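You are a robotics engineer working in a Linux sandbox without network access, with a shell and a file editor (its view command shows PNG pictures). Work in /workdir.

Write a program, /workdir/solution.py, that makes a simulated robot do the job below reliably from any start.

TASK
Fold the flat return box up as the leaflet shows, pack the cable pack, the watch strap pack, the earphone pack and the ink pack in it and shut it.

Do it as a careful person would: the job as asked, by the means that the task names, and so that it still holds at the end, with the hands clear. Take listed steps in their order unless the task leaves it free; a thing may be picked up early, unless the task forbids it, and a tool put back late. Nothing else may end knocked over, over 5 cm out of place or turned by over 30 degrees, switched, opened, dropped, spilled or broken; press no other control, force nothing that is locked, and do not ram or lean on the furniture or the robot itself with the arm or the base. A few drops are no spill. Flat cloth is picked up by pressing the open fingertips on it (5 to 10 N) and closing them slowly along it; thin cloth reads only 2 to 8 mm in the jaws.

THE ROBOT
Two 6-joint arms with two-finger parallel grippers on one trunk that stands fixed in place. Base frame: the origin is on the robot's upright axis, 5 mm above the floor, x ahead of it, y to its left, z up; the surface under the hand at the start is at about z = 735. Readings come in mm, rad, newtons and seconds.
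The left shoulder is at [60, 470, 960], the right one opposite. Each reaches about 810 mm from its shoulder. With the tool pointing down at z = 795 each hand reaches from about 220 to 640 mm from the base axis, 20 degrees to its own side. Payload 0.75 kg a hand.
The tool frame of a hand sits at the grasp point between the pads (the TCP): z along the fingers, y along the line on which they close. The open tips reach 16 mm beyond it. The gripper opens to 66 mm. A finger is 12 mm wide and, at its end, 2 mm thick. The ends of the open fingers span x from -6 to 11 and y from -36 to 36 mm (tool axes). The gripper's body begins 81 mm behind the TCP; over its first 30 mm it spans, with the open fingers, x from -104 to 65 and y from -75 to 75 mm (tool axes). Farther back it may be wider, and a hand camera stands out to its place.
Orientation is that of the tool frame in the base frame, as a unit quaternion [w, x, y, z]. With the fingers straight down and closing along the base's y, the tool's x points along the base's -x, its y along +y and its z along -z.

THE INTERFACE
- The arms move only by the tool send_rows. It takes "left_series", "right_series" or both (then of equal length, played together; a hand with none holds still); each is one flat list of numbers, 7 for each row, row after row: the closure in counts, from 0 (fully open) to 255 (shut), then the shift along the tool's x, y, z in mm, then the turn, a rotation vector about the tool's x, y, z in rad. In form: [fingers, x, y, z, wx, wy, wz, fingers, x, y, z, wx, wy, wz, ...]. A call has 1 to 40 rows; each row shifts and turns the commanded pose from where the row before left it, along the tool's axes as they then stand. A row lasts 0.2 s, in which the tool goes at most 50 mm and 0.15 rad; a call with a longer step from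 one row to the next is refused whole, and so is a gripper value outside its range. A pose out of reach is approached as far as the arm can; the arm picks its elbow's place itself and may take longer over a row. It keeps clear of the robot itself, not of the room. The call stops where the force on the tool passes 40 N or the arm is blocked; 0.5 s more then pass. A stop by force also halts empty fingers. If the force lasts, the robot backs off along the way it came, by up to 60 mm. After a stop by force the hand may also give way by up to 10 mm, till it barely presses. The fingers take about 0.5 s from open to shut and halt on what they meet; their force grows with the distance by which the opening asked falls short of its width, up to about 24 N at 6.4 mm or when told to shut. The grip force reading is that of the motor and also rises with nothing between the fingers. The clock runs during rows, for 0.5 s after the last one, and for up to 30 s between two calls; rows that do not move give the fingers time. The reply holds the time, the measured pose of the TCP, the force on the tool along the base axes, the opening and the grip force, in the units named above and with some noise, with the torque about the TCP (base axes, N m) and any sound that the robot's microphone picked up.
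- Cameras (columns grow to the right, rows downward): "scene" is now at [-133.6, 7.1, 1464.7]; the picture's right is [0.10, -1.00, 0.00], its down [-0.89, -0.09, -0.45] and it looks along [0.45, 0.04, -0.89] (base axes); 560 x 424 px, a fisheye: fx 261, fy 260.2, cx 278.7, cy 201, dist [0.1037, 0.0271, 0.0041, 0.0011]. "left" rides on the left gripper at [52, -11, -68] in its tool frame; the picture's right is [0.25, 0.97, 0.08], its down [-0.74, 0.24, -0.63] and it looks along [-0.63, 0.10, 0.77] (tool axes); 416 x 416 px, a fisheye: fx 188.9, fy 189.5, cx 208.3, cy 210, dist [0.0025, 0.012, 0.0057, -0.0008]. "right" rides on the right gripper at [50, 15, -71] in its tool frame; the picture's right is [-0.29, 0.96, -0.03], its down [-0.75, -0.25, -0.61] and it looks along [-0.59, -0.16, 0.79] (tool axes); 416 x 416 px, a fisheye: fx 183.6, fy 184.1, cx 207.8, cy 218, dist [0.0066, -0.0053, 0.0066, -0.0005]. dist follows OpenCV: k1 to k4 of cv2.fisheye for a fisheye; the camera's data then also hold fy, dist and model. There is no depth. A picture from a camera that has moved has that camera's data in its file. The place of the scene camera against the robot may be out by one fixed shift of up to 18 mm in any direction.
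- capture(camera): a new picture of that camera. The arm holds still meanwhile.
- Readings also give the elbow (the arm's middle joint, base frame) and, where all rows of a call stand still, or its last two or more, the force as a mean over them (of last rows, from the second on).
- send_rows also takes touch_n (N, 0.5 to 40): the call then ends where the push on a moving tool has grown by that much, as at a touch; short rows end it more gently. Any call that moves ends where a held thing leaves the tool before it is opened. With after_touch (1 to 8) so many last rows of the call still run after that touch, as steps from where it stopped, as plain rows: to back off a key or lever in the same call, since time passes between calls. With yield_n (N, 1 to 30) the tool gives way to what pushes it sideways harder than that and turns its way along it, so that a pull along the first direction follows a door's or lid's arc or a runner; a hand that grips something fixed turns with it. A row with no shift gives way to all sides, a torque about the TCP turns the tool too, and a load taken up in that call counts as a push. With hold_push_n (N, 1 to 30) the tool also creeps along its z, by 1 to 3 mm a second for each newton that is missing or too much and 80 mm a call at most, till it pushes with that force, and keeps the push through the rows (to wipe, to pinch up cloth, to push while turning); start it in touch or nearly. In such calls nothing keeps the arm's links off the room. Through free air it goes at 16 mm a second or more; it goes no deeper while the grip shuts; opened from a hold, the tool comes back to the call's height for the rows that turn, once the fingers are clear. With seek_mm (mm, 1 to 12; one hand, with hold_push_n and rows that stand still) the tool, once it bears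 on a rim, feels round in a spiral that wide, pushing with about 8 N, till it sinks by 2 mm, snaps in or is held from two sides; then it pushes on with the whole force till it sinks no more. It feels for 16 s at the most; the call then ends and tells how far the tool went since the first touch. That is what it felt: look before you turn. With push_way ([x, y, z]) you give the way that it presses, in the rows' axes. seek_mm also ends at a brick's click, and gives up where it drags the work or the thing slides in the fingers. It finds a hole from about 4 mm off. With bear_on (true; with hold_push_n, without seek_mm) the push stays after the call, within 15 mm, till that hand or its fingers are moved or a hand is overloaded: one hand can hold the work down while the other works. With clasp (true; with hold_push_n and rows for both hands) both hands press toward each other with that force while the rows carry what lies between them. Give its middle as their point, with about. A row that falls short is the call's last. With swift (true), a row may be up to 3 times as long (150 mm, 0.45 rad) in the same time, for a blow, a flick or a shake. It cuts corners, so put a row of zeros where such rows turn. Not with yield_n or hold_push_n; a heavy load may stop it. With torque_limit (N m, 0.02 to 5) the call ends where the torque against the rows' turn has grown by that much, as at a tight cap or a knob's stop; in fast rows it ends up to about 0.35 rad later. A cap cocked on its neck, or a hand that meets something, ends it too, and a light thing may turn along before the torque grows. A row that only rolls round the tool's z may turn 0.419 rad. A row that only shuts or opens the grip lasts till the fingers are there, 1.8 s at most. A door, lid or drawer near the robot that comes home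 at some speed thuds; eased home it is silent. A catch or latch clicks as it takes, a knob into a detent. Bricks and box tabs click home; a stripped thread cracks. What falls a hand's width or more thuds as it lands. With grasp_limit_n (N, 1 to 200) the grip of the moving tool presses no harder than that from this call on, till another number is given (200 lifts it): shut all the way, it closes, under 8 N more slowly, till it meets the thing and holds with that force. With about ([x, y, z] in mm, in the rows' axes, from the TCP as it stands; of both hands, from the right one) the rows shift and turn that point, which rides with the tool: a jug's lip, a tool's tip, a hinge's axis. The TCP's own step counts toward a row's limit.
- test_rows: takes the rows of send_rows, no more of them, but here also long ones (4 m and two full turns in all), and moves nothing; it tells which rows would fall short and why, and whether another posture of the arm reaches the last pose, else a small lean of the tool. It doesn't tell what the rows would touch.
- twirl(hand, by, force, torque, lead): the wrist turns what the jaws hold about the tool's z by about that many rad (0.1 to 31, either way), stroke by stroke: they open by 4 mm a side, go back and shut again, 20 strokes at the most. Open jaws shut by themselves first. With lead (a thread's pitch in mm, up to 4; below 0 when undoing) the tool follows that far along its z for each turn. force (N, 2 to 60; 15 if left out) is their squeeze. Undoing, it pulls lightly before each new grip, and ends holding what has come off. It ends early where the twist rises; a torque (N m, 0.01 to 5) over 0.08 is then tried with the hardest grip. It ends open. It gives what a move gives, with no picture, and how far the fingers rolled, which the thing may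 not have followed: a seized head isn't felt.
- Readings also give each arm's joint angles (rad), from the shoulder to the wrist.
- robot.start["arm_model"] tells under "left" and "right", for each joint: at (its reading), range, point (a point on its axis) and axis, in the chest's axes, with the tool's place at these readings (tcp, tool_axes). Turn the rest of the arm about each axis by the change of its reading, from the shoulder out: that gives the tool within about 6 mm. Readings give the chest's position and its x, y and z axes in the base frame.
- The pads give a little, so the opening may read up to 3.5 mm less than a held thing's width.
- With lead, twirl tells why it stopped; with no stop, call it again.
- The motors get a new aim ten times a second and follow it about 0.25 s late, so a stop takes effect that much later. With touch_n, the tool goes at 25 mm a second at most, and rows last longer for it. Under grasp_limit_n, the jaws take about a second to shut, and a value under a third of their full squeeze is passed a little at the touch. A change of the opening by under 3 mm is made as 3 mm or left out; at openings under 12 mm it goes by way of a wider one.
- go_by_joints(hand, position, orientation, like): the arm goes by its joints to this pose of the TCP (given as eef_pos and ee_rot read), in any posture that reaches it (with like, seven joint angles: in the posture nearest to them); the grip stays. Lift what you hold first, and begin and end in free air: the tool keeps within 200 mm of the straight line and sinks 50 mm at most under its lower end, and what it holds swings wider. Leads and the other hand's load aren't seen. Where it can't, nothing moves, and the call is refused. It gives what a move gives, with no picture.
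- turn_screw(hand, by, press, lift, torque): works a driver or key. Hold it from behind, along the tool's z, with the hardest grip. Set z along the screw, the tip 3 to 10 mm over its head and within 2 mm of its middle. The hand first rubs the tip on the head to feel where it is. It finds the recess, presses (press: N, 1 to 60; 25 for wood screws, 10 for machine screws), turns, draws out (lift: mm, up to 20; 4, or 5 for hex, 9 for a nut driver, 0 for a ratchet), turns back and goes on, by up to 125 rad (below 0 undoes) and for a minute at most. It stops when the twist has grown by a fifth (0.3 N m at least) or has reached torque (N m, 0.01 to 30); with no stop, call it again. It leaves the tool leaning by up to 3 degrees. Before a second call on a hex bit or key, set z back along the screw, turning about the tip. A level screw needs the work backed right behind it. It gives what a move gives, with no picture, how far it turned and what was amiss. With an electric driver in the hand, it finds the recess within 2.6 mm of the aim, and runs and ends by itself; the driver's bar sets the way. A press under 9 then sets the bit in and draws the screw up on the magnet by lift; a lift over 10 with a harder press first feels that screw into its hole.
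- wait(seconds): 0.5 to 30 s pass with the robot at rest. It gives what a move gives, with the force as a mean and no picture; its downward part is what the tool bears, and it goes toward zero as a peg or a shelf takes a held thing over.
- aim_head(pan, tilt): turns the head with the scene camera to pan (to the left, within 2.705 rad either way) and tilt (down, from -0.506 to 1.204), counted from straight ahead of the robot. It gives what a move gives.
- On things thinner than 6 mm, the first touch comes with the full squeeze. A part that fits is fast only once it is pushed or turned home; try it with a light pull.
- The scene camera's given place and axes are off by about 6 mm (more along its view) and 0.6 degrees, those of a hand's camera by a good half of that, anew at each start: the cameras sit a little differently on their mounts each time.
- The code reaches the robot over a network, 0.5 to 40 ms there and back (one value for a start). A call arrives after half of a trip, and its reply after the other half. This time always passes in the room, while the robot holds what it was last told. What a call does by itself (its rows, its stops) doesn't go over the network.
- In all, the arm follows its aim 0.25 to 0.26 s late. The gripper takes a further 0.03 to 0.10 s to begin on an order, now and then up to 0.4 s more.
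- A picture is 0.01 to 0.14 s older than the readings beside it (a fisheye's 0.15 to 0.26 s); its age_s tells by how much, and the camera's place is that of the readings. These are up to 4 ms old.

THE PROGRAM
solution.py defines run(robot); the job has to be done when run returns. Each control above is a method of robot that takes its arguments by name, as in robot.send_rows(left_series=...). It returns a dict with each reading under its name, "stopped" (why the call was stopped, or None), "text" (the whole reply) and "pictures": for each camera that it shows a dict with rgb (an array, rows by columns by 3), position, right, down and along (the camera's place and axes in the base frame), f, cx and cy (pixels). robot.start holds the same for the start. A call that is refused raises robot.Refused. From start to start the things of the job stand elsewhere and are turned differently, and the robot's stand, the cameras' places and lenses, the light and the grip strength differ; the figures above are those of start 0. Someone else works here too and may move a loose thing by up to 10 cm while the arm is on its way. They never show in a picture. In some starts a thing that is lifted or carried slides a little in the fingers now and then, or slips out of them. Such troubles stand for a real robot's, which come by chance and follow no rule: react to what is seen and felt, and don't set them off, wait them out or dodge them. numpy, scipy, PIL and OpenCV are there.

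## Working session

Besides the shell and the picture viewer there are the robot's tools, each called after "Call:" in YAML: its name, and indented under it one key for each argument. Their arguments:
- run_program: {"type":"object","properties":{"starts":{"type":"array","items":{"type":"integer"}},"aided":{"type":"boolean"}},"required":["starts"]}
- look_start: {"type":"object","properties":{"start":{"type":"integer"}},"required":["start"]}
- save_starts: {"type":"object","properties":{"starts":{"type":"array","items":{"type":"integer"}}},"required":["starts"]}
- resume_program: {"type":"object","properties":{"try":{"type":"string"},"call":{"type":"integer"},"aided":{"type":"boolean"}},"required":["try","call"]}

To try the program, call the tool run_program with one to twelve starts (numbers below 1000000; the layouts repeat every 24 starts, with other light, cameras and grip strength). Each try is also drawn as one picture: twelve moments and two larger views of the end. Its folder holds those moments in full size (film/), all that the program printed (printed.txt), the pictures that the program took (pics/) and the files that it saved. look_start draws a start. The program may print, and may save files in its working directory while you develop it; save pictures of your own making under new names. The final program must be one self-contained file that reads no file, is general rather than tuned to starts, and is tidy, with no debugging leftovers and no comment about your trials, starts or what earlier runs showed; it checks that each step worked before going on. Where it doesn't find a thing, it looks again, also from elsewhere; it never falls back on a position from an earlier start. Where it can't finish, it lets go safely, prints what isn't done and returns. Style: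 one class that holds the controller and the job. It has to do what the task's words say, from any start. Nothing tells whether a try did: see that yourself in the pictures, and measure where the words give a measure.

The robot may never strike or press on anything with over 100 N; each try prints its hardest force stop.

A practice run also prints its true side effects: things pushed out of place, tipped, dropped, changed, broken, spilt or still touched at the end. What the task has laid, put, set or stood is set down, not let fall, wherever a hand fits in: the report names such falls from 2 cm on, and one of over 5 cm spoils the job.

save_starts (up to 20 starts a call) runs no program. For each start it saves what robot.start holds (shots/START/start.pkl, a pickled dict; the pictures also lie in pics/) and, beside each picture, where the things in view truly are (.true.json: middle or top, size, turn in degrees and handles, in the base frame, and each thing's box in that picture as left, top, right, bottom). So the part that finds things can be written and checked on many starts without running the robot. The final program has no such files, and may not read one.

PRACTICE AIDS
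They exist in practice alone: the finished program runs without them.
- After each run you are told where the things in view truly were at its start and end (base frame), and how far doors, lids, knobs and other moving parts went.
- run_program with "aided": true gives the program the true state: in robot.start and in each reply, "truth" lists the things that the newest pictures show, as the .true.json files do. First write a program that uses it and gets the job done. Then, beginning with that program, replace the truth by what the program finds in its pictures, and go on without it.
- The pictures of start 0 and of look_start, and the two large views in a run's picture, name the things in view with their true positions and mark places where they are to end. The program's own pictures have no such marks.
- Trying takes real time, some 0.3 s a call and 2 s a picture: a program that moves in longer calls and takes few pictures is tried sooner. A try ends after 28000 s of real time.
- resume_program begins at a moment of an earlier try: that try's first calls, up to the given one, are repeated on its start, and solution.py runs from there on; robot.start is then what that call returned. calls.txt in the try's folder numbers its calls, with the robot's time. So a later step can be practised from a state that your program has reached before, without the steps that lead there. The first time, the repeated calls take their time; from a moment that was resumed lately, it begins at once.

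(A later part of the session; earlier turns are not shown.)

```bash
cd /workdir && ls && wc -l src/*.py && cat build.sh full.py last.sh lg.sh ed.py && ls runs | tail -12
```

```text
__pycache__
build.sh
cal.pkl
cal4.pkl
dev
ed.py
full.py
geo.py
kk.py
last.sh
lg.sh
lid.py
mock.py
mont.py
mosaic.npy
pics
pk.py
runs
shots
solution.py
src
st.py
start0
t1.py
t10.py
t11.py
t12.py
t13.py
t14.py
t15.py
t16.py
t17.py
t18.py
t2.py
t3.py
t4.py
t5.py
t6.py
t7.py
t8.py
t9.py
truth.py
v
  274 src/0_head.py
  269 src/1_arms.py
  348 src/2_sight.py
  351 src/3_folding.py
  196 src/4_packing.py
   44 src/5_job.py
 1482 total
#!/bin/bash
cd /workdir; cat src/[0-9]*.py > dev/sol.py
import sys; sys.path.insert(0,'/workdir/dev')
from dbg import *
def run(robot):
    c=D(robot); c.verbose=['press_shut']; c.watch=['back wall','lid','wall top','inner wall']
    c.steps('prepare','fold_sides','fold_front','fold_back','pack_all','shut','finish')
#!/bin/bash
for d in $(ls -d /workdir/runs/$(ls /workdir/runs | tail -1 | cut -c1-3)_*); do echo "== $(basename $d)"; sed 's/\.0\b//g; s/\([0-9]\)\.\([] ]\)/\1\2/g; s/,//g; s/-0\b\([^.]\)/0\1/g' $d/out.txt | tr -s ' ' | grep -E "${2:-.}" | tail -${1:-100}; done
#!/bin/bash
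# lg.sh try_start from to
sed 's/\.0\b//g; s/\([0-9]\)\.\([] ]\)/\1\2/g; s/,//g; s/-0\b\([^.]\)/0\1/g' /workdir/runs/$1/out.txt | tr -s ' ' | awk -v a=${2:-0} -v b=${3:-9999} '{n=($1==">>"||$1=="MARK"||$1=="FAIL"||$1=="BAD")?$2:$1; if(n+0>0)c=n+0; if(c>=a&&c<=b)print}'
def sub(f,*pairs):
    import glob; f=glob.glob('/workdir/src/%s*'%f)[0]; s=open(f).read()
    for a,b in zip(pairs[::2],pairs[1::2]):
        if isinstance(a,tuple):
            i=s.index(a[0]); j=s.index(a[1],i+1) if a[1] else len(s); s=s[:i]+b+s[j:]
        else:
            assert s.count(a)==1,(s.count(a),a); s=s.replace(a,b)
    open(f,'w').write(s)
112_start32
112_start33
113_start33
113_start34
113_start35
113_start36
113_start37
113_start38
113_start39
113_start40
114_start40
115_start38
```

```bash
cd /workdir && cat src/0*.py src/1*.py
```

```text
"""Folds the flat return box, puts the four packs in it and shuts it.

Lengths are mm, forces N, joint angles rad and all other angles degrees.
The box frame lies under the middle of the base: x to the right side, y to the lid, z up.
"""
import re
from collections import namedtuple
from contextlib import suppress

import cv2
import numpy as np
from scipy.ndimage import map_coordinates
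from scipy.spatial.transform import Rotation

RIGHT, LEFT, SCENE = "right", "left", "scene"
HANDS = (RIGHT, LEFT)
MIRROR = {RIGHT: 1, LEFT: -1}
EX, EY, UP = np.eye(3)
ZERO = np.zeros(3)

# The gripper: fingertips beyond the TCP, widest opening, and points of its body from the fingertips.
TIP, WIDE = 16.0, 66.0
BODY = np.array([(0, 0, 0), (0, 0, -50), (-104, 20, -105), (-104, -20, -105), (70, 0, -90),
                 (0, 75, -97), (0, -75, -97), (0, 0, -150), (0, 0, -216)], float)
CAMERA = np.array([50, 0, -87.0])
JOINTS = [0, 1, 3, 4, 5, 6]
STIFFNESS = np.array([70, 320, 227, 25, 130, 10.0])  # N m / rad
FRICTION = np.array([2.5, 9.5, 9.5, 5, 3, 3.5]) / 1000  # rad by which a joint trails its command

# What a hand is to do: the point between its fingertips, its axes, its opening and its push.
Aim = namedtuple("Aim", "tip axes gap force", defaults=(ZERO,))
Panel = namedtuple("Panel", "parent hinge out outline")

CARD = 3.0
SIDE_X, WALL_Y, EAR_Y, LID_X = 86.5, 69.0, 65.6, 82.2
WALL, WALL_TOP, LID = 45.2, 6.5, 127.8


def cut_blank():
    """The panels of the flat blank, each after the panel that it is hinged on."""
    def whole(half):
        return half + [(-x, y) for x, y in half[::-1]]

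    panels = {
        "base": (None, (0, 0), (0, 1), whole([(86.5, -69), (86.5, 69)])),
        "front wall": ("base", (0, -69), (0, -1), whole([(87.7, -114.2), (87.7, -69)])),
        "wall top": ("front wall", (0, -114.2), (0, -1), whole([(83.5, -120.7), (83.5, -114.2)])),
        "inner wall": ("wall top", (0, -120.7), (0, -1), whole(
            [(31, -165.3), (33, -168.3), (62, -168.3), (64, -165.3), (80.5, -165.3), (83.2, -120.7)])),
        "back wall": ("base", (0, 69), (0, 1), whole([(86.5, 69), (86.5, 114.2)])),
        "lid": ("back wall", (0, 114.2), (0, 1), whole([(82.2, 114.2), (82.2, 242)])),
        "flap": ("lid", (0, 242), (0, 1), whole([(77.5, 242), (65.3, 279)])),
    }
    pairs = {
        "side": ("base", (86.5, 0), (1, 0), [(86.5, -65.6), (131.5, -65.6), (131.5, 65.6), (86.5, 65.6)]),
        "front ear": ("side", (110, -65.6), (0, -1),
                      [(89.3, -65.6), (89.3, -125.4), (120.3, -125.4), (129.6, -106), (129.7, -65.6)]),
        "back ear": ("side", (110, 65.6), (0, 1),
                     [(129.7, 65.6), (129.6, 98.5), (120.3, 118.3), (89.3, 118.3), (89.3, 65.6)]),
        "wing": ("lid", (82.2, 180), (1, 0), [(82.2, 120), (90, 123), (97, 127.5), (103, 134),
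                                              (111.3, 146), (119, 161), (119, 221), (82.2, 235.5)]),
    }
    for name, (parent, hinge, out, outline) in pairs.items():
        for side, sign in MIRROR.items():
            flip = np.array([sign, 1])
            panels[f"{side} {name}"] = (f"{side} side" if parent == "side" else parent,
                                        hinge * flip, out * flip, (outline * flip)[::sign])
    return {name: Panel(parent, np.r_[hinge, CARD / 2], np.r_[out, 0.0], np.array(outline, float))
            for name, (parent, hinge, out, outline) in panels.items()}


PANELS = cut_blank()
NAMES = list(PANELS)
FRONT, SPRUNG_BACK = ("front wall", "wall top", "inner wall"), (52, 38, 71)

# The estimate that all pictures refine. For an arm: joint offsets, shift and tilt of its base,
# shift and turn of its camera. Then the scene camera's shift and turn, the box and its folds.
SLOTS = {RIGHT: slice(0, 17), LEFT: slice(17, 34), SCENE: slice(34, 40)}
BOX_X, BOX_Y, BOX_Z, BOX_YAW = range(40, 44)
FOLD = {name: 44 + i for i, name in enumerate(NAMES[1:])}
ARM_DOUBT = [.03, .02, .02, .06, .04, .06, 5, 5, 2, .008, .008, 2.5, 2.5, 2.5, .004, .004, .004]
FIRST_DOUBT = 2 * ARM_DOUBT + [10] * 3 + [.008] * 3 + [30, 30, 15, 10] + [.2] * len(FOLD)
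DRIFT = {BOX_X: 8, BOX_Y: 8, BOX_YAW: 3}

# Places in the base frame: the middle of the right arm's part of the table, where the hands wait,
# and where the box is put (x, y, yaw) so that the arms reach the part that is folded next.
TABLE, TABLE_Z = (400, -260), 738
PARKED = {RIGHT: (340, -470, 960), LEFT: (300, 270, 960)}
SIDES_SITE, FRONT_SITE, LATCH_SITE, BACK_SITE = (335, -300, -90), (365, -305, 10), (340, -190, -95), (322, -148, -168)
DRAG_SITE, RELAY = (430, -260), (330, 0)

TRAY, TRAY_HEIGHT, TRAY_FLOOR = (183, 245), 12, 4
GRIP_HEIGHT, HOVER = 8, 68

# A pack's colour is log(red / green) and log(green / blue), counted from grey; GREY is counted from the card.
Pack = namedtuple("Pack", "name colour size corner")
GREY = (-.15, -.27)
PACKS = (Pack("cable pack", (-.9, .6), (36, 67), (-1, 1)), Pack("watch strap pack", (.5, .9), (32, 71), (1, -1)),
         Pack("earphone pack", (-.5, -.55), (42, 52), (1, 1)), Pack("ink pack", (.37, -.68), (38, 53), (-1, -1)))


def vec(*values):
    return np.array(values, float)


def norm(v):
    return np.linalg.norm(v, axis=-1)


def unit(v):
    return v / (norm(v)[..., None] + 1e-12)


def sin(angle):
    return np.sin(np.radians(angle))


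def cos(angle):
    return np.cos(np.radians(angle))


def bearing(x, y):
    return np.degrees(np.arctan2(y, x))


def wrap(angle, period=360):
    return (angle + period / 2) % period - period / 2


def rotation(vector):
    return cv2.Rodrigues(np.asarray(vector, float))[0]


def rotation_vector(matrix):
    return Rotation.from_matrix(matrix).as_rotvec()


def turn(axis, angle):
    return rotation(axis * np.radians(angle))


def tool(along, closing):
    """Tool axes from the way that the fingers point and the line on which they close."""
    z = unit(along)
    y = unit(closing - z * (z @ closing))
    return np.c_[np.cross(y, z), y, z]


def leaning(closing, lean=ZERO):
    """Tool axes with the fingers down and the gripper leaning along `lean` by its length in degrees."""
    return tool(-unit(lean) * sin(norm(lean)) - UP * cos(norm(lean)), closing)


def flipped(aim):
    return aim._replace(axes=aim.axes * (-1, -1, 1))


def aligned(aims, last):
    """The aims, each with the gripper the same way round as in the one before."""
    result = []
    for aim in aims:
        last = aim if np.sum((aim.axes * last.axes)[:, :2]) > 0 else flipped(aim)
        result.append(last)
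    return result


def rising(angle, out=EY):
    return out * cos(angle) + UP * sin(angle)


def beyond(out, *links):
    """The end of a chain of panels (length, angle to the table) on the front or the back of the base."""
    return out * WALL_Y + CARD / 2 * UP + sum(length * rising(angle, out) for length, angle in links)


def lid_point(wall, lid, reach, inward=0):
    return beyond(EY, (WALL, wall), (reach, wall + lid), (inward, wall + lid + 90))


def grid(reach, step):
    """Level points around the origin, as an image."""
    ticks = np.arange(-reach, reach + 1, step, dtype=float)
    return np.stack(np.meshgrid(ticks, ticks, [0.], indexing="ij"), -1)[:, :, 0]


def project(picture, points):
    """Pixels of points that are given in the axes of a fisheye camera."""
    radius = np.hypot(points[..., 0], points[..., 1]) + 1e-9
    angle = np.arctan2(radius, points[..., 2])
    scale = angle * np.polyval([*picture["dist"][::-1], 1], angle ** 2) / radius
    return points[..., :2] * scale[..., None] * (picture["f"], picture["fy"]) + (picture["cx"], picture["cy"])


def sample(image, pixels):
    return map_coordinates(image, [pixels[..., 1], pixels[..., 0]], order=1)


def climb(score, start, spreads):
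    """Searches some slots of a vector for the best score near its start, in ever smaller strides."""
    values, best = start, score(start)
    for stride in (2, 1, .5, .25):
        for _ in range(6):
            before = best
            for slot, spread in spreads.items():
                for sign in (1, -1):
                    trial = values.copy()
                    trial[slot] += sign * stride * spread
                    value = score(trial) - sum(((trial[k] - start[k]) / spreads[k]) ** 2 for k in spreads)
                    if value > best:
                        values, best = trial, value
                        break
            if best == before:
                break
    return values


def border(block, margin=0, along=(-.4, -.3, -.2, -.1, 0, .1, .2, .3, .4)):
    """Points along the four sides of a level rectangle (x, y, z, yaw, width, length)."""
    points = vec(*[turn(UP, side) @ (.5, part, 0) for side in (0, 90, 180, 270) for part in along])
    return block[:3] + points * (block[4] + 2 * margin, block[5] + 2 * margin, 0) @ turn(UP, block[3]).T


def find_rectangle(level, places, size, margin):
    """The rectangle of about some size around which a map falls off most, and by how much on each side."""
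    def cells(block, out):
        return (border(block, out) - places[0, 0])[:, 1::-1] / step

    def drops(block, out):
        return (sample(level, cells(block, -out)) - sample(level, cells(block, out))).reshape(4, -1).mean(1)

    def stretched(change):
        ahead, behind = change[:2], change[2:4]
        return block + np.r_[turn(UP, block[3])[:, :2] @ (ahead - behind) / 2, change[4], ahead + behind]

    step = norm(places[0, 1] - places[0, 0])
    half = int((norm(size) / 2 + 2 * margin) / step)
    found = []
    for yaw in range(0, 180, 5):
        block, kernel = vec(*places[half, half], yaw, *size), np.zeros((2 * half + 1, 2 * half + 1))
        for sign in (1, -1):
            np.add.at(kernel.T, tuple(np.int32(cells(block, -sign * margin) + .5).T), sign)
        fit = cv2.filter2D(level, -1, kernel)[half:-half, half:-half]
        found.append((fit.max(), vec(*places[half:-half, half:-half].reshape(-1, 3)[fit.argmax()], yaw, *size)))
    block = max(found, key=lambda pair: pair[0])[1]
    for out in (.65 * margin, .35 * margin):
        block = stretched(climb(lambda trial: 150 * drops(stretched(trial), out).mean(), np.zeros(5),
                                dict(enumerate(4 * [.8 * margin] + [3]))))
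    return block, drops(block, margin / 2)


def require(condition, complaint):
    if not condition:
        raise RuntimeError(complaint)


class BoxPacker:
    """The controller of both arms, what the cameras know of the box, and the job."""

    def __init__(self, robot):
        self.robot = robot
        self.reply = robot.start
        self.state = np.zeros(len(FIRST_DOUBT))
        self.state[BOX_Z] = TABLE_Z
        self.doubt = np.diag(np.square(FIRST_DOUBT))
        self.troubles = RuntimeError, robot.Refused
        self.hues, self.faces, self.heard, self.tray = {}, {}, "", None
        self.measure_arms()
        self.trace_outlines()
        self.lead = {hand: np.zeros((2, 6)) for hand in HANDS}
        self.way = {hand: np.zeros(6) for hand in HANDS}
        self.wanted = {hand: self.joints(hand) for hand in HANDS}
        self.driven = dict(self.wanted)
        self.aim = {hand: Aim(*self.pose(hand), WIDE) for hand in HANDS}
        self.command = {hand: self.reading(hand) for hand in HANDS}
    # ---------------------------------------------------------------- kinematics

    def measure_arms(self):
        models = self.reply["arm_model"]
        self.shoulder = {hand: np.add(models[hand]["point"][1], self.reply["chest position"]) for hand in HANDS}
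        model = models[RIGHT]
        upper, fore, hand = np.diff([model["point"][i] for i in (1, 3, 5)] + [model["tcp"]], axis=0)
        self.links = norm(upper), norm(fore), norm(hand) + TIP
        self.crank = np.arccos(unit(upper)[2]) - model["at"][1]
        self.limits = np.array(model["range"])[JOINTS]

    def chain(self, hand, q):
        """Fingertip, tool axes, and a point and the axis of each joint, for an arm without errors."""
        sign = MIRROR[hand]
        plane = rotation(UP * sign * q[0])
        fore = plane @ rotation(EY * (q[1] + q[2])) @ rotation(UP * sign * q[3])
        axes = fore @ rotation(EY * q[4]) @ rotation(UP * sign * q[5])
        shoulder = self.shoulder[hand]
        elbow = shoulder + self.links[0] * plane @ vec(np.sin(q[1] + self.crank), 0, np.cos(q[1] + self.crank))
        wrist = elbow + self.links[1] * fore[:, 2]
        return (wrist + self.links[2] * axes[:, 2], axes, np.array([shoulder, shoulder, elbow, wrist, wrist, wrist]),
                np.array([sign * UP, plane[:, 1], plane[:, 1], sign * fore[:, 2], fore[:, 1], sign * axes[:, 2]]))

    def forward(self, hand, q, errors):
        """Where the fingertips and the tool axes truly are at these joint readings."""
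        tip, axes = self.chain(hand, q + errors[:6])[:2]
        tilt = rotation([*errors[9:11], 0])
        return self.shoulder[hand] + errors[6:9] + tilt @ (tip - self.shoulder[hand]), tilt @ axes

    def inverse(self, hand, aim):
        """The joint readings at which the hand truly meets an aim; out of reach, the arm is straight."""
        errors, sign = self.state[SLOTS[hand]], MIRROR[hand]
        upper, fore, length = self.links
        tilt = rotation([*errors[9:11], 0])
        axes = tilt.T @ aim.axes
        wrist = tilt.T @ (aim.tip - self.shoulder[hand] - errors[6:9]) - length * axes[:, 2]
        swing = np.arctan2(wrist[1], wrist[0])
        bend = np.arccos(np.clip((wrist @ wrist - upper ** 2 - fore ** 2) / (2 * upper * fore), -1, 1))
        pitch = np.arccos(unit(wrist)[2]) - np.arctan2(fore * np.sin(bend), upper + fore * np.cos(bend))
        rest = (rotation(UP * swing) @ rotation(EY * (pitch + bend))).T @ axes
        return vec(sign * swing, pitch - self.crank, bend + self.crank, sign * np.arctan2(rest[1, 2], rest[0, 2]),
                   np.arccos(np.clip(rest[2, 2], -1, 1)), sign * np.arctan2(rest[2, 1], -rest[2, 0])) - errors[:6]

    def reading(self, hand):
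        w, x, y, z = self.reply[f"{hand}_ee_rot"]
        axes = Rotation.from_quat([x, y, z, w]).as_matrix()
        return Aim(self.reply[f"{hand}_eef_pos"] + TIP * axes[:, 2], axes, self.gap(hand))

    def gap(self, hand):
        return self.reply[f"{hand}_finger_gap"]

    def joints(self, hand):
        """The joint readings, refined by the finer reading of the tool's place."""
        q = np.array(self.reply[f"{hand}_joint angles"])[JOINTS]
        tip, axes, points, ways = self.chain(hand, q)
        tcp = tip - TIP * axes[:, 2]
        slope = np.cross(ways, tcp - points)
        return q + np.linalg.solve(slope @ slope.T + 180 ** 2 * np.eye(6), slope @ (self.reply[f"{hand}_eef_pos"] - tcp))

    def pose(self, hand):
        return self.forward(hand, self.joints(hand), self.state[SLOTS[hand]])

    def ease(self, hand, aims):
        """How freely an arm passes through some aims; below zero it doesn't."""
        q = np.unwrap([self.inverse(hand, aim) for aim in aims], axis=0)
        body = np.array([aim.tip + BODY @ aim.axes.T for aim in aims])
        other = self.aim[LEFT if hand == RIGHT else RIGHT]
        apart = norm(body[:, :, None] - (other.tip + BODY @ other.axes.T))
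        margins = [self.limits[:, 1] - q - .03, q - self.limits[:, 0] - .03, (q[:, 2] - .45) / 2,
                   np.minimum(q[:, 4] - .25, (2.1 - np.abs(q[:, 3])) / 4),
                   (norm(body[:, -1, :2] - self.shoulder[hand][:2]) - 170) / 200,
                   np.maximum(body[..., 0] - 165, body[..., 2] - 865) / 150, (apart - 60) / 300]
        return min(.3, *(np.min(margin) for margin in margins)) - .005 * np.abs(q[:, 5]).max()

    def way_round(self, hand, aims):
        """The first of some aims, with the gripper that way round in which the arm passes them all best."""
        return max((aims[0], flipped(aims[0])), key=lambda first: self.ease(hand, aligned(aims, first)))

    # ---------------------------------------------------------------- motion

    def call(self, control, **arguments):
        reply = getattr(self.robot, control)(**arguments)
        if "time_s" in reply:
            self.reply = reply
        self.heard += "".join(re.findall("heard:(.*)", reply["text"]))
        return reply

    def compensate(self, hand, aim):
        """The command under which the soft joints come to rest at an aim and press with its force."""
        q = self.inverse(hand, aim)
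        require(np.abs(q - self.wanted[hand]).max() < 1.2, f"the {hand} wrist would have to flip")
        tip, axes, points, ways = self.chain(hand, q)
        torque = np.cross(ways, tip - points) @ aim.force / 1000
        masses = .81 * points[2] + .6 * points[3] + .6 * (tip - 116 * axes[:, 2]) - 2.01 * points[1]
        load = 9.81e-3 * norm(masses[:2]) - torque[1]
        back, ahead = self.lead[hand] + [-FRICTION, FRICTION]
        back[1] -= max(0, .0028 * load - FRICTION[1])
        driven = q + torque / STIFFNESS
        self.way[hand] = np.clip(self.way[hand] + (driven - self.driven[hand]) / .001, -1, 1)
        self.wanted[hand], self.driven[hand], self.aim[hand] = q, driven, aim
        lead = back + (ahead - back) * (self.way[hand] + 1) / 2
        return Aim(*self.chain(hand, np.clip(driven + lead, *(self.limits + (.005, -.005)).T))[:2], aim.gap)

    @staticmethod
    def steps_needed(start, end, step, swing):
        angle = norm(rotation_vector(start.axes.T @ end.axes))
        return int(max(norm(end.tip - start.tip) / step, angle / swing, norm(end.force - start.force) / 8.5)) + 1

    @staticmethod
    def between(start, end, count):
        swing = rotation_vector(start.axes.T @ end.axes)
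        return [Aim(start.tip + (end.tip - start.tip) * part, start.axes @ rotation(swing * part),
                    start.gap + (end.gap - start.gap) * part, start.force + (end.force - start.force) * part)
                for part in np.arange(1, count + 1) / count]

    def line(self, hand, aims, step=8):
        """A row of aims, at most `step` apart, from the hand's last aim through the given ones."""
        path = [self.aim[hand]]
        for aim in aligned(aims, path[0]):
            path += self.between(path[-1], aim, self.steps_needed(path[-1], aim, step, .11))
        return path[1:]

    def series(self, hand, commands):
        numbers = []
        for new in commands:
            old, self.command[hand] = self.command[hand], new
            shift = old.axes.T @ (new.tip - old.tip - TIP * (new.axes - old.axes)[:, 2])
            numbers += [np.clip(255 * (1 - new.gap / WIDE), 0, 255), *shift, *rotation_vector(old.axes.T @ new.axes)]
        return [float(number) for number in numbers]

    def anchor(self, hand):
        """Commands an arm to where it is, for a pose out of reach leaves its command unknown."""
        with suppress(self.robot.Refused):
            self.call("go_by_joints", hand=hand, position=self.reply[f"{hand}_eef_pos"],
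                      orientation=self.reply[f"{hand}_ee_rot"], like=self.reply[f"{hand}_joint angles"])

    def send(self, todo, holding, pushing, options):
        """Sends rows of commands, and tells what kept the hands from ending them, if anything.

        Card that gives way in the jaws stops a call like a lost load, so the rows are taken up again,
        unless the opening is now less than that of what the hand was `holding`.
        A hand that is `pushing` down on purpose and is stopped by force goes on more lightly.
        """
        stops = 0
        while all(todo.values()):
            rows = {hand: [self.command[hand]] for hand in todo}
            for commands in zip(*todo.values()):
                pairs = list(zip(rows.values(), commands))
                parts = max(self.steps_needed(done[-1], new, 46, .148) for done, new in pairs)
                for done, new in pairs:
                    done += self.between(done[-1], new, parts)
            reply = self.call("send_rows", **options,
                              **{f"{hand}_series": self.series(hand, rows[hand][1:41]) for hand in rows})
            if not reply["stopped"] and "out of reach" not in reply["text"]:
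                todo = {hand: rows[hand][41:] for hand in rows}
                continue
            for hand in () if reply["stopped"] else HANDS:
                self.anchor(hand)
            row = re.search(r"row (\d+)", reply["text"])
            todo = {hand: done[int(row[1]) + 1 if row else 41:] or done[-1:] for hand, done in rows.items()}
            todo = {hand: todo.get(hand, [self.command[hand]] * max(map(len, todo.values()))) for hand in HANDS}
            self.command = {hand: self.reading(hand)._replace(gap=todo[hand][0].gap) for hand in HANDS}
            overloaded = [hand for hand in pushing if f"({hand} hand): the force" in reply["text"]]
            for hand in overloaded:
                todo[hand] = [command._replace(tip=command.tip + 2.5 * UP) for command in todo[hand]]
            if reply["stopped"] and not overloaded and "left the tool" not in reply["text"]:
                return "a hand ran into something"
            if any(self.gap(hand) < least for hand, least in holding.items()):
                return "it slipped from the fingers"
            stops += 1 + len(overloaded)
            if stops > 7:
                return "a hand doesn't get where it should"
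        return None

    def play(self, paths, holding=-1, pressing=False, **options):
        """Plays a path of aims for one hand or both; only `pressing` may end short of it."""
        count = max(map(len, paths.values()))
        todo = {hand: [self.compensate(hand, aim) for aim in aligned(path + path[-1:] * count, self.aim[hand])[:count]]
                for hand, path in paths.items()}
        pushing = [hand for hand in HANDS if any(aim.force[2] < -10 for aim in paths.get(hand, [self.aim[hand]]))]
        complaint = self.send(todo, dict.fromkeys(paths, holding), pushing, options)
        if complaint or any(norm(self.pose(hand)[0] - self.aim[hand].tip) > 30 for hand in paths):
            for hand in paths:
                self.wanted[hand], self.aim[hand] = self.joints(hand), Aim(*self.pose(hand), self.command[hand].gap)
            require(pressing, complaint or "a hand is held back")

    def go(self, hand, *aims, step=8, rest=0, **options):
        path = self.line(hand, aims, step)
        self.play({hand: path + path[-1:] * rest}, **options)

    def shifted(self, hand, shift):
        aim = self.aim[hand]
        return Aim(aim.tip + shift, aim.axes, aim.gap)

    def grip(self, hand, gap, **options):
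        self.go(hand, self.aim[hand]._replace(gap=gap), rest=1, **options)
        return self.gap(hand)

    def settle(self, hand, tolerance=1.0):
        """In free air: learns by how much the joints trail their commands, and makes up for it."""
        for _ in range(2):
            if norm(self.pose(hand)[0] - self.aim[hand].tip) < tolerance:
                return
            short = np.clip(self.wanted[hand] - self.joints(hand), -.015, .015)
            way = self.way[hand]
            self.lead[hand] += (.65 + .15 * np.outer((-1, 1), np.sign(way))) * short * (np.abs(way) > .9)
            self.lead[hand] = np.clip(self.lead[hand], -.02, .02)
            self.way[hand] = np.where(np.abs(short) > .001, np.sign(short), way)
            self.go(hand, self.aim[hand])

    def travel(self, hand, aim, height=None):
        """Rises above the box, swings across by the joints and comes straight down on an aim."""
        start = self.shifted(hand, ZERO)
        level = self.state[BOX_Z] + (height or max(90, self.box_height() + 45))
        first, last = (end._replace(tip=vec(*end.tip[:2], max(end.tip[2], level))) for end in (start, aim))
        path = self.line(hand, [start, self.shifted(hand, 4 * UP), first], 25) if start.tip[2] < level else [start]
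        q0, q1 = self.inverse(hand, first), self.inverse(hand, last)
        for q in np.linspace(q0, q1, int(np.max(np.abs(q1 - q0) / [.07, .07, .09, .1, .1, .13])) + 2)[1:]:
            tip, axes = self.forward(hand, q, self.state[SLOTS[hand]])
            path.append(Aim(vec(*tip[:2], max(tip[2], level)), axes, aim.gap))
        return path + self.between(last, aim, self.steps_needed(last, aim, 15, .11))

    def fly(self, hand, aim, *later, height=None, **options):
        """Travels to an aim, the way round that suits the later aims too."""
        first = self.way_round(hand, [aim, *later])
        require(self.ease(hand, aligned([aim, *later], first)) > -.1, f"the {hand} arm doesn't reach there")
        self.play({hand: self.travel(hand, first, height)}, **options)
        self.settle(hand)

    def park(self, *hands):
        paths = {hand: self.travel(hand, Aim(vec(*PARKED[hand]), leaning(EY), self.aim[hand].gap))
                 for hand in hands if norm(self.aim[hand].tip - PARKED[hand]) > 1}
        if paths:
            self.play(paths)

    def pause(self, seconds):
        self.call("wait", seconds=seconds)

    # ---------------------------------------------------------------- the box frame

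    def origin(self):
        return self.state[BOX_X:BOX_YAW]

    def heading(self):
        return turn(UP, self.state[BOX_YAW])

    def place(self, point):
        return self.origin() + self.heading() @ point

    def fold(self, name):
        return self.state[FOLD[name]]

    def expect(self, names, angles):
        self.state[[FOLD[name] for name in names]] = angles

    def at(self, point, axes, gap=0., finger=0, ask=None, force=ZERO):
        """An aim in the box frame: the fingertip on the tool's +y or -y side, or their middle, at a point.

        The fingers are expected to stand `gap` apart; with `ask` they are told another opening, to squeeze.
        """
        return Aim(self.place(point - axes[:, 1] * finger * gap / 2), self.heading() @ axes,
                   gap if ask is None else ask, self.heading() @ force)

    def fingertip(self, hand, side=ZERO):
        """Where the fingertip on that side is in the box frame."""
        tip, axes = self.pose(hand)
        closing = axes[:, 1] @ self.heading()
        return (tip - self.origin()) @ self.heading() + closing * np.sign(closing @ side) * self.gap(hand) / 2
```

```bash
cd /workdir && cat src/3*.py
```

```text
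    # ---------------------------------------------------------------- ways to handle card

    def let_go(self, hand):
        """Stops pushing, opens a little and draws the fingers back; a stop also ends the left hand's push, so that is renewed."""
        self.go(hand, Aim(*self.pose(hand), min(WIDE, self.gap(hand) + 16)), rest=1, grasp_limit_n=200, pressing=True)
        self.go(hand, self.shifted(hand, 5 * UP - 50 * self.aim[hand].axes[:, 2]), pressing=True)
        if self.aim[LEFT].force.any():
            self.go(LEFT, self.aim[LEFT]._replace(force=.9 * self.aim[LEFT].force), pressing=True)

    def bend(self, name, least, usual, step, tries=3, others=(), focus=None):
        """Repeats a step, more boldly each time, until a fold is seen to rest at `least` or more.

        The step leaves this fold at about `usual`, and `others` holds further folds that it changes.
        """
        for attempt in range(tries):
            if self.fold(name) >= least:
                return
            expected = {name: usual, **dict(others)}
            try:
                step(attempt)
            except self.troubles as trouble:
                print(f"{name}: {trouble}")
                self.let_go(RIGHT)
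                expected = {panel: self.fold(panel) for panel in expected}
            self.survey(expected, PANELS[name].hinge * (0, .5, 0) if focus is None else focus)
        require(self.fold(name) >= least - 4, f"the {name} doesn't stay folded")

    def lean_away(self, point, lean):
        """Tool axes in the box frame with which the left hand leans out of the right hand's way."""
        def ease(axes):
            return self.ease(LEFT, [self.at(point + height * UP, axes) for height in (0, 60)])

        ways = [vec(cos(angle), sin(angle), 0) @ self.heading() for angle in (90, 80, 70)]
        return max([leaning(sign * way, lean * way) for way in ways for sign in (1, -1)], key=ease)

    def hold_down(self, point, lean, push):
        """The shut left hand pins the box to the table."""
        self.park(RIGHT)
        axes = self.lean_away(point, lean)
        self.fly(LEFT, self.at(point + 10 * UP, axes), height=95)
        self.go(LEFT, self.at(point, axes), self.at(point, axes, force=-push * UP), step=4)

    def haul(self, grasp, site):
        """The aims that slide the box to a site (x, y, yaw), so timed that the lid sweeps clear of the tray."""
        shift, swing = vec(*site[:2], self.state[BOX_Z] + 2) - self.origin(), site[2] - self.state[BOX_YAW]
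        return [Aim(self.origin() + shift * np.clip([1.6 * part, 1.6 * part - .6 * (shift[1] > 0), 1], 0, 1)
                    + turn(UP, swing * part) @ (grasp.tip - self.origin()), turn(UP, swing * part) @ grasp.axes, 0)
                for part in np.linspace(0, 1, 11)]

    def slide(self, site):
        """Takes the box to a site by the wall that the right hand holds."""
        aims = self.haul(self.aim[RIGHT], site)
        self.go(RIGHT, *aims, aims[-1]._replace(tip=aims[-1].tip - 3 * UP, force=-3 * UP), step=15, holding=1)
        self.state[[BOX_X, BOX_Y, BOX_YAW]] = site

    def carry(self, site, *walls):
        """Brings the box to a site by the handiest of some walls, given as points to grip."""
        for _ in range(4):
            if norm(self.origin()[:2] - site[:2]) < 12 and abs(self.state[BOX_YAW] - site[2]) < 7:
                return
            stage = (*site[:2], self.state[BOX_YAW] + np.clip(site[2] - self.state[BOX_YAW], -125, 125))
            grasps = [self.at(wall, leaning(sign * wall * (1, 1, 0)), 32) for wall in walls for sign in (1, -1)]
            grasp = max(grasps, key=lambda aim: self.ease(RIGHT, self.haul(aim, stage)))
            try:
                self.fly(RIGHT, grasp, *self.haul(grasp, stage))
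                require(self.grip(RIGHT, 0) > 1, "the wall isn't in the fingers")
                self.slide(stage)
                self.grip(RIGHT, 30)
            except self.troubles as trouble:
                print(f"moving the box: {trouble}")
                self.let_go(RIGHT)
            self.survey()
        require(norm(self.origin()[:2] - site[:2]) < 30, "the box can't be moved")

    def pinch_up(self, hinge, out, length):
        """Starts a flat panel: one finger pins the card just behind the hinge, the other rolls the panel up by its edge."""
        def pinned(lean, push, gap, ask=None, shift=ZERO):
            return self.at(foot + shift, leaning(out, lean * out), gap, -1, ask, -push * (UP + .1 * out))

        span, foot = length + 3.5, hinge - 3.5 * out + CARD * UP
        self.fly(RIGHT, pinned(1.5, 0, span + 13, shift=4 * UP - 6 * out), pinned(-20, 0, span), pinned(-46, 0, span))
        self.play({RIGHT: [pinned(1.5, push, span + 13, shift=-6 * out) for push in (0, 6, 12)]
                   + [pinned(1.5, 12, span + wider, shift=-(3 + wider / 4) * out) for wider in (8, 4, 0, 0)]})
        foot = self.fingertip(RIGHT, -out)
        self.go(RIGHT, pinned(7, 9, span), rest=1)
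        level = np.clip(bearing(span, foot[2] - self.fingertip(RIGHT, out)[2]), 1.5, 6)
        self.play({RIGHT: [pinned(level, 22, span, ask) for ask in (span, span, 0, 0)]}, grasp_limit_n=10)
        foot[:2], span = self.fingertip(RIGHT, -out)[:2], self.gap(RIGHT)
        require(span > length - 4, "its edge isn't in the fingers")
        self.play({RIGHT: [pinned(lean, 22, span - 1, 0) for lean in np.linspace(level - 2, -46, 18)]}, holding=span - 12)
        require(self.gap(RIGHT) > span - 12, "it slipped from the fingers")
        self.play({RIGHT: [pinned(-40, 20, span - 1, 0), pinned(-34, 16, span - 1, 0), pinned(-28, 12, span + 4),
                           pinned(-28, 6, span + 4), pinned(-28, 0, span + 4)]})
        self.grip(RIGHT, span + 4, grasp_limit_n=200)

    def crimp(self, hinge, out, length, start, end, push=20):
        """Overbends a panel that stands at an angle: one finger pins the card, the other closes over the panel."""
        def contact(angle, reach=length):
            return vec(behind + reach * cos(angle) + 1.5 * sin(angle), reach * sin(angle) - 1.5 * cos(angle) - 1.5)

        def lean_for(angle):
            lean = bearing(*contact(angle)) - np.degrees(np.arcsin(min(1, contact(start)[1] / norm(contact(angle)))))
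            if start > 55:
                return min(38, max(lean, .6 * (angle - start)), bearing(*contact(angle, .6 * length)) if angle > 100 else 90)
            return lean if angle <= 110 else np.interp(angle, (110, 160), (lean_for(110), 46))

        def closed(angle, force, squeeze, lift=0):
            lean, (x, z) = lean_for(angle), contact(angle)
            gap = x * cos(lean) + z * sin(lean) if angle < 90 + lean else (x * sin(angle) - z * cos(angle)) / sin(angle - lean)
            gap = min(WIDE, gap - min(0, squeeze))
            return self.at(hinge - out * behind + UP * (CARD + lift), leaning(out, -lean * out), gap, -1,
                           gap - max(0, squeeze), -force * UP)

        behind = min(46, 63 - length * cos(start) - 1.5 * sin(start))
        rest = (.62 if end > 100 else .55) * end - 5
        forth = [closed(angle, push, 2.5) for angle in np.linspace(start, end, int((end - start) / 6) + 2)]
        back = [closed(angle, .8 * push, 1) for angle in np.linspace(end, rest, int((end - rest) / 8) + 1)[1:]]
        self.fly(RIGHT, closed(start, 0, -6, 4), *forth)
        self.play({RIGHT: [closed(start, force, -6) for force in (0, 5, 12, push, push)] + forth})
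        if end > 140:
            self.pause(12)
        self.play({RIGHT: back + [closed(rest, 8, -5), closed(rest, 0, -5)]})

    def swing(self, grasp, start, end, rest, opening, seconds=4):
        """Takes a panel by its faces, turns it past where it is to rest, and lets it go there.

        `grasp(angle, gap, back)` is the aim at an angle of the panel, drawn back along the fingers.
        """
        forth = [grasp(angle, 0, 0) for angle in np.linspace(start, end, 12)]
        self.fly(RIGHT, grasp(start, opening, 38), *forth)
        self.go(RIGHT, grasp(start, opening, 0), step=10)
        require(1 < self.grip(RIGHT, 0) < 4, "the card isn't in the fingers")
        self.go(RIGHT, *forth)
        self.pause(seconds)
        require(self.gap(RIGHT) > 1, "the card slipped from the fingers")
        self.go(RIGHT, *[grasp(angle, 0, 0) for angle in np.linspace(end, rest, 5)])
        self.grip(RIGHT, 28)
        self.go(RIGHT, grasp(rest, 28, 60), step=20)

    # ---------------------------------------------------------------- folding

    def fold_side(self, side):
        name, out = f"{side} side", MIRROR[side] * EX
        panel = out * SIDE_X, out, 45
        self.bend(name, 12, 20, lambda attempt: self.pinch_up(*panel), 6)
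        self.bend(name, 34, 43, lambda attempt: self.crimp(*panel, self.fold(name), 86))
        self.bend(name, 58, 72, lambda attempt: self.crimp(*panel, self.fold(name), 135))
        self.bend(name, 82, 88, lambda attempt: self.crimp(*panel, min(70, self.fold(name)), 150 + 6 * attempt),
                  others={f"{side} front ear": -10, f"{side} back ear": -10})

    def drag(self, shift):
        """Draws the flat blank over the table under the open fingertips."""
        start = self.at(vec(0, 40, 2.5), leaning(EY), WIDE)
        end = start._replace(tip=start.tip + shift)
        self.fly(RIGHT, start._replace(tip=start.tip + 8 * UP), end)
        self.go(RIGHT, start, *[aim._replace(force=5 * unit(shift) - 12 * UP) for aim in (start, end)], end, step=6)
        self.survey()

    def fold_sides(self):
        def handiness(side, shift=ZERO):
            out = MIRROR[side] * EX
            aims = [self.at(out * reach + shift @ self.heading(), leaning(out, out * lean), 54, -1)
                    for reach, lean in ((78, 6), (78, -20), (78, -40), (45, -38))]
            return self.ease(RIGHT, aligned(aims, self.way_round(RIGHT, aims)))

        if max(map(handiness, HANDS)) < .1:
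            self.drag(vec(*DRAG_SITE, self.state[BOX_Z]) - self.origin())
        first, second = sorted(HANDS, key=handiness, reverse=True)
        self.fold_side(first)
        self.carry(SIDES_SITE, vec(MIRROR[first] * 87, 0, 25))
        self.fold_side(second)

    def fold_ear(self, side, end):
        def grasp(angle, gap, back):
            wall = self.fold(f"{side} side")
            up, way = rising(wall, out), cos(angle) * ahead + sin(angle) * rising(wall + 90, out)
            point = out * SIDE_X + ahead * EAR_Y + CARD / 2 * UP + up * (30 + back) + way * (40 if end == "front" else 37)
            return self.at(point, tool(-up, np.cross(up, way)), gap)

        name, out = f"{side} {end} ear", MIRROR[side] * EX
        ahead = PANELS[name].out
        self.bend(name, 83, 89, lambda attempt: self.swing(grasp, self.fold(name), 153 + 7 * attempt, 90, 40, 5))

    def raise_front_wall(self):
        """Slips a finger under the lifted inner wall, takes the front wall behind it by its faces and turns it up."""
        def under(y, z, lean, gap=22):
            return self.at(vec(0, y, z), leaning(-EY, -lean * EY), gap, 1)

        def raised(angle, gap=0, back=0, push=0):
            return self.at(beyond(-EY, (38 + back, angle)), leaning(-EY, (angle - 90) * EY), gap, force=-push * UP)

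        deep = [under(-144, 15, 52), under(-142, 25, 62), under(-108, 25, 62), under(-108, 27, 62, 6)]
        forth = [raised(angle, push=3) for angle in (40, 55, 70, 85)]
        self.fly(RIGHT, under(-171, 6, 45, 32), *deep, *forth)
        self.go(RIGHT, under(-166, 3, 45, 32), under(-146, 3, 45, 28), *deep, step=5)
        require(self.grip(RIGHT, 0) > 1, "the card isn't in the fingers")
        self.go(RIGHT, *forth, raised(65), raised(45), step=6)
        self.grip(RIGHT, 28)
        self.go(RIGHT, raised(45, 28, 72), step=15)

    def bend_inner_wall(self):
        def grasp(angle, gap, back):
            wall, top = self.fold("front wall"), self.fold("front wall") + self.fold("wall top")
            return self.at(beyond(-EY, (WALL, wall), (WALL_TOP, top), (18 + back, top + angle)),
                           leaning(-EY, (top + angle - 90) * EY), gap)

        self.swing(grasp, self.fold("inner wall"), 90, 45, 36, 1)

    def roll_inner_wall(self):
        """One finger backs the front wall while the other rolls the inner wall over the ears and down against it."""
        def straddled(wall, top, inner, push=0, clear=1.5, squeeze=0):
            point = beyond(-EY, (WALL, wall), (WALL_TOP, wall + top), (30, wall + top + inner), (-clear, wall + top + inner + 90))
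            rise = max(0, point[2] - 20)
            run = max(point[1] + WALL_Y + (1.5 + 18.5 * cos(wall)) / sin(wall), .84 * rise)
            gap = np.hypot(run, rise)
            return self.at(point, leaning(-EY, -bearing(run, rise) * EY), min(gap, WIDE), -1, gap - squeeze, push * EY)

        start = vec(*map(self.fold, FRONT), 0)
        upright = vec(90, *np.maximum(start[1:3], (8, 54)), 4)
        over = [straddled(*stage) for stage in np.linspace(start, upright, 8)]
        down = [straddled(*stage, squeeze=2) for stage in np.linspace(upright, (90, 58, 122, 1), 12)]
        near = straddled(*start, clear=10)
        self.fly(RIGHT, near._replace(tip=near.tip - 25 * near.axes[:, 2]), *over, *down)
        self.go(RIGHT, near, *over, step=6, rest=1)
        self.go(RIGHT, *down, step=3)
        require(self.grip(RIGHT, 0) > 6.5, "the walls aren't in the fingers")
        self.go(RIGHT, *[self.at(vec(x, -65.7, z), leaning(EY), 12) for x, z in ((0, 21), (0, 12), (35, 12))], step=4, rest=1)
        require(6.5 < self.grip(RIGHT, 0) < 10.5, "the inner wall doesn't lie against the front wall")
        self.expect(FRONT, (90, 60, 120))

    def press_tabs_home(self):
        """The left hand presses on the double wall while the right eases its grip, so that its tabs snap in."""
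        def pressed(x, height, push=0):
            return self.at(vec(x, -63, height), leaning(EX, -45 * EX), force=-push * UP)

        self.fly(LEFT, pressed(-110, 110), pressed(-66, 45))
        self.glance(LEFT, SCENE)
        self.go(LEFT, pressed(-66, 60), step=15)
        self.settle(LEFT)
        self.go(LEFT, pressed(-66, 53), pressed(-66, 51, 10), step=4)
        self.heard = ""
        for push, squeeze in ((20, 13), (24, 10), (26, 8), (28, 6), (31, 4)):
            self.go(LEFT, pressed(-66, 50, push), pressing=True)
            self.grip(RIGHT, 0, grasp_limit_n=squeeze)
            if "click" in self.heard:
                self.grip(RIGHT, 18)
                self.pause(6)
                break
        self.grip(RIGHT, self.aim[RIGHT].gap, grasp_limit_n=200)
        self.go(LEFT, pressed(-66, 50), pressed(-66, 58), pressed(-110, 80))
        self.park(LEFT)
        self.grip(RIGHT, 30)

    def fold_front(self):
        def lock(attempt):
            if attempt:
                self.park(LEFT)
                self.carry(FRONT_SITE, *sides)
                self.hold_down(vec(-20, 140, 2.5), 42, 16)
                self.survey()
            try:
                self.roll_inner_wall()
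                self.park(LEFT)
                self.slide(LATCH_SITE)
                self.press_tabs_home()
            finally:
                self.expect(FRONT, SPRUNG_BACK)

        sides = vec(87, 0, 25), vec(-87, 0, 25)
        self.carry(FRONT_SITE, *sides)
        self.hold_down(vec(-20, 140, 2.5), 42, 16)
        self.survey()
        for side in HANDS:
            self.fold_ear(side, "front")
        self.bend("inner wall", 8, 16, lambda attempt: self.pinch_up(-117.5 * EY, -EY, 46.5), 6)
        self.bend("front wall", 28, 42, lambda attempt: self.raise_front_wall(), others={"inner wall": 9})
        self.bend("inner wall", 30, 44, lambda attempt: self.bend_inner_wall(), others={"front wall": 42})
        self.bend("front wall", 83, 90, lock, others={"wall top": 85, "inner wall": 95})

    def raise_back_wall(self, end):
        """Tips the box by its front wall onto its back wall, which stays flat on the table with the lid."""
        def tipped(angle, gap=0, push=0):
            tilt = turn(EX, -angle)
            return self.at(beyond(EY) + tilt @ (vec(0, -65.7, 14) - beyond(EY)), tilt @ leaning(EY), gap, force=-push * UP)

        forth = [tipped(angle, 0, 2) for angle in np.linspace(0, end, 9)]
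        self.fly(RIGHT, tipped(0, 36), *forth)
        require(self.grip(RIGHT, 0) > 6, "the front wall isn't in the fingers")
        self.go(RIGHT, *forth, step=12, holding=4)
        self.pause(8)
        self.go(RIGHT, *map(tipped, np.linspace(end, 0, 9)), step=14, holding=4)
        self.grip(RIGHT, 30)

    def fold_wing(self, side):
        """Bends a wing up in the fingers, then squeezes it flat onto the lid so that it springs back square."""
        def frame(reach):
            wall, lid = self.fold("back wall"), self.fold("lid")
            return lid_point(wall, lid, reach) + out * LID_X, rising(wall + lid), rising(wall + lid + 90)

        def grasp(angle, gap, back):
            hinge, up, inward = frame(94)
            way = out * cos(angle) + inward * sin(angle)
            fingers = up * cos(12) + way * sin(12)
            return self.at(hinge + 25 * way + back * fingers, tool(-fingers, np.cross(up, way)), gap)

        def squeezed(angle, sunk=0, back=0, ask=None):
            hinge, up, inward = frame(91)
            lean = 45
            for _ in range(5):
                under = vec(-22, -1.5 - 6 * cos(lean))
                span = vec(32 * cos(angle) + 1.5 * sin(angle) + 6 * sin(lean), 32 * sin(angle) - 1.5 * cos(angle) - 6 * cos(lean)) - under
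                lean = min(90, bearing(*span))
            return self.at(hinge + out * under[0] + inward * (under[1] - sunk) + up * back,
                           tool(-up, out * cos(lean) + inward * sin(lean)), norm(span), -1, ask)

        def squeeze(attempt):
            forth = [squeezed(angle, -5) for angle in np.linspace(45, 175, 10)]
            self.fly(RIGHT, squeezed(30, 8, 85), *forth)
            self.go(RIGHT, squeezed(30, 8), step=15)
            self.go(RIGHT, *forth, squeezed(175, -5, ask=0), step=5, rest=3 + 15 * attempt)
            self.go(RIGHT, *map(squeezed, range(160, 59, -20)), squeezed(50, 8), step=6)
            self.go(RIGHT, squeezed(50, 8, 90), step=20)

        name, out = f"{side} wing", MIRROR[side] * EX
        self.bend(name, 40, 60, lambda attempt: self.swing(grasp, self.fold(name), 118, 66, 46))
        self.bend(name, 83, 90, squeeze)

    def fold_flap(self):
        """The flap has to keep some spring, for only its rub on the front wall keeps the lid shut."""
        def grasp(angle, gap, back):
            wall, lid = np.interp(angle, (70, 125), (self.fold("back wall"), 25)), self.fold("lid")
            way = rising(wall + lid + angle)
            return self.at(lid_point(wall, lid, LID) + (20 + back) * way, tool(-way, np.cross(EX, way)), gap)

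        self.bend("flap", 55, 70, lambda attempt: self.swing(grasp, self.fold("flap"), 125, 70, 50))

    def fold_back(self):
        self.carry(BACK_SITE, vec(0, -65.7, 25))
        self.hold_down(vec(0, -65.7, 48), 45, 16)
        self.survey()
        for side in HANDS:
            self.fold_ear(side, "back")
        self.park(LEFT)
        self.bend("back wall", 30, 39, lambda attempt: self.raise_back_wall(86))
        self.hold_down(vec(0, 15, 2.5), 42, 22)
        self.survey(focus=100 * EY)
        for side in HANDS:
            self.fold_wing(side)
        self.fold_flap()
        self.park(LEFT)
```

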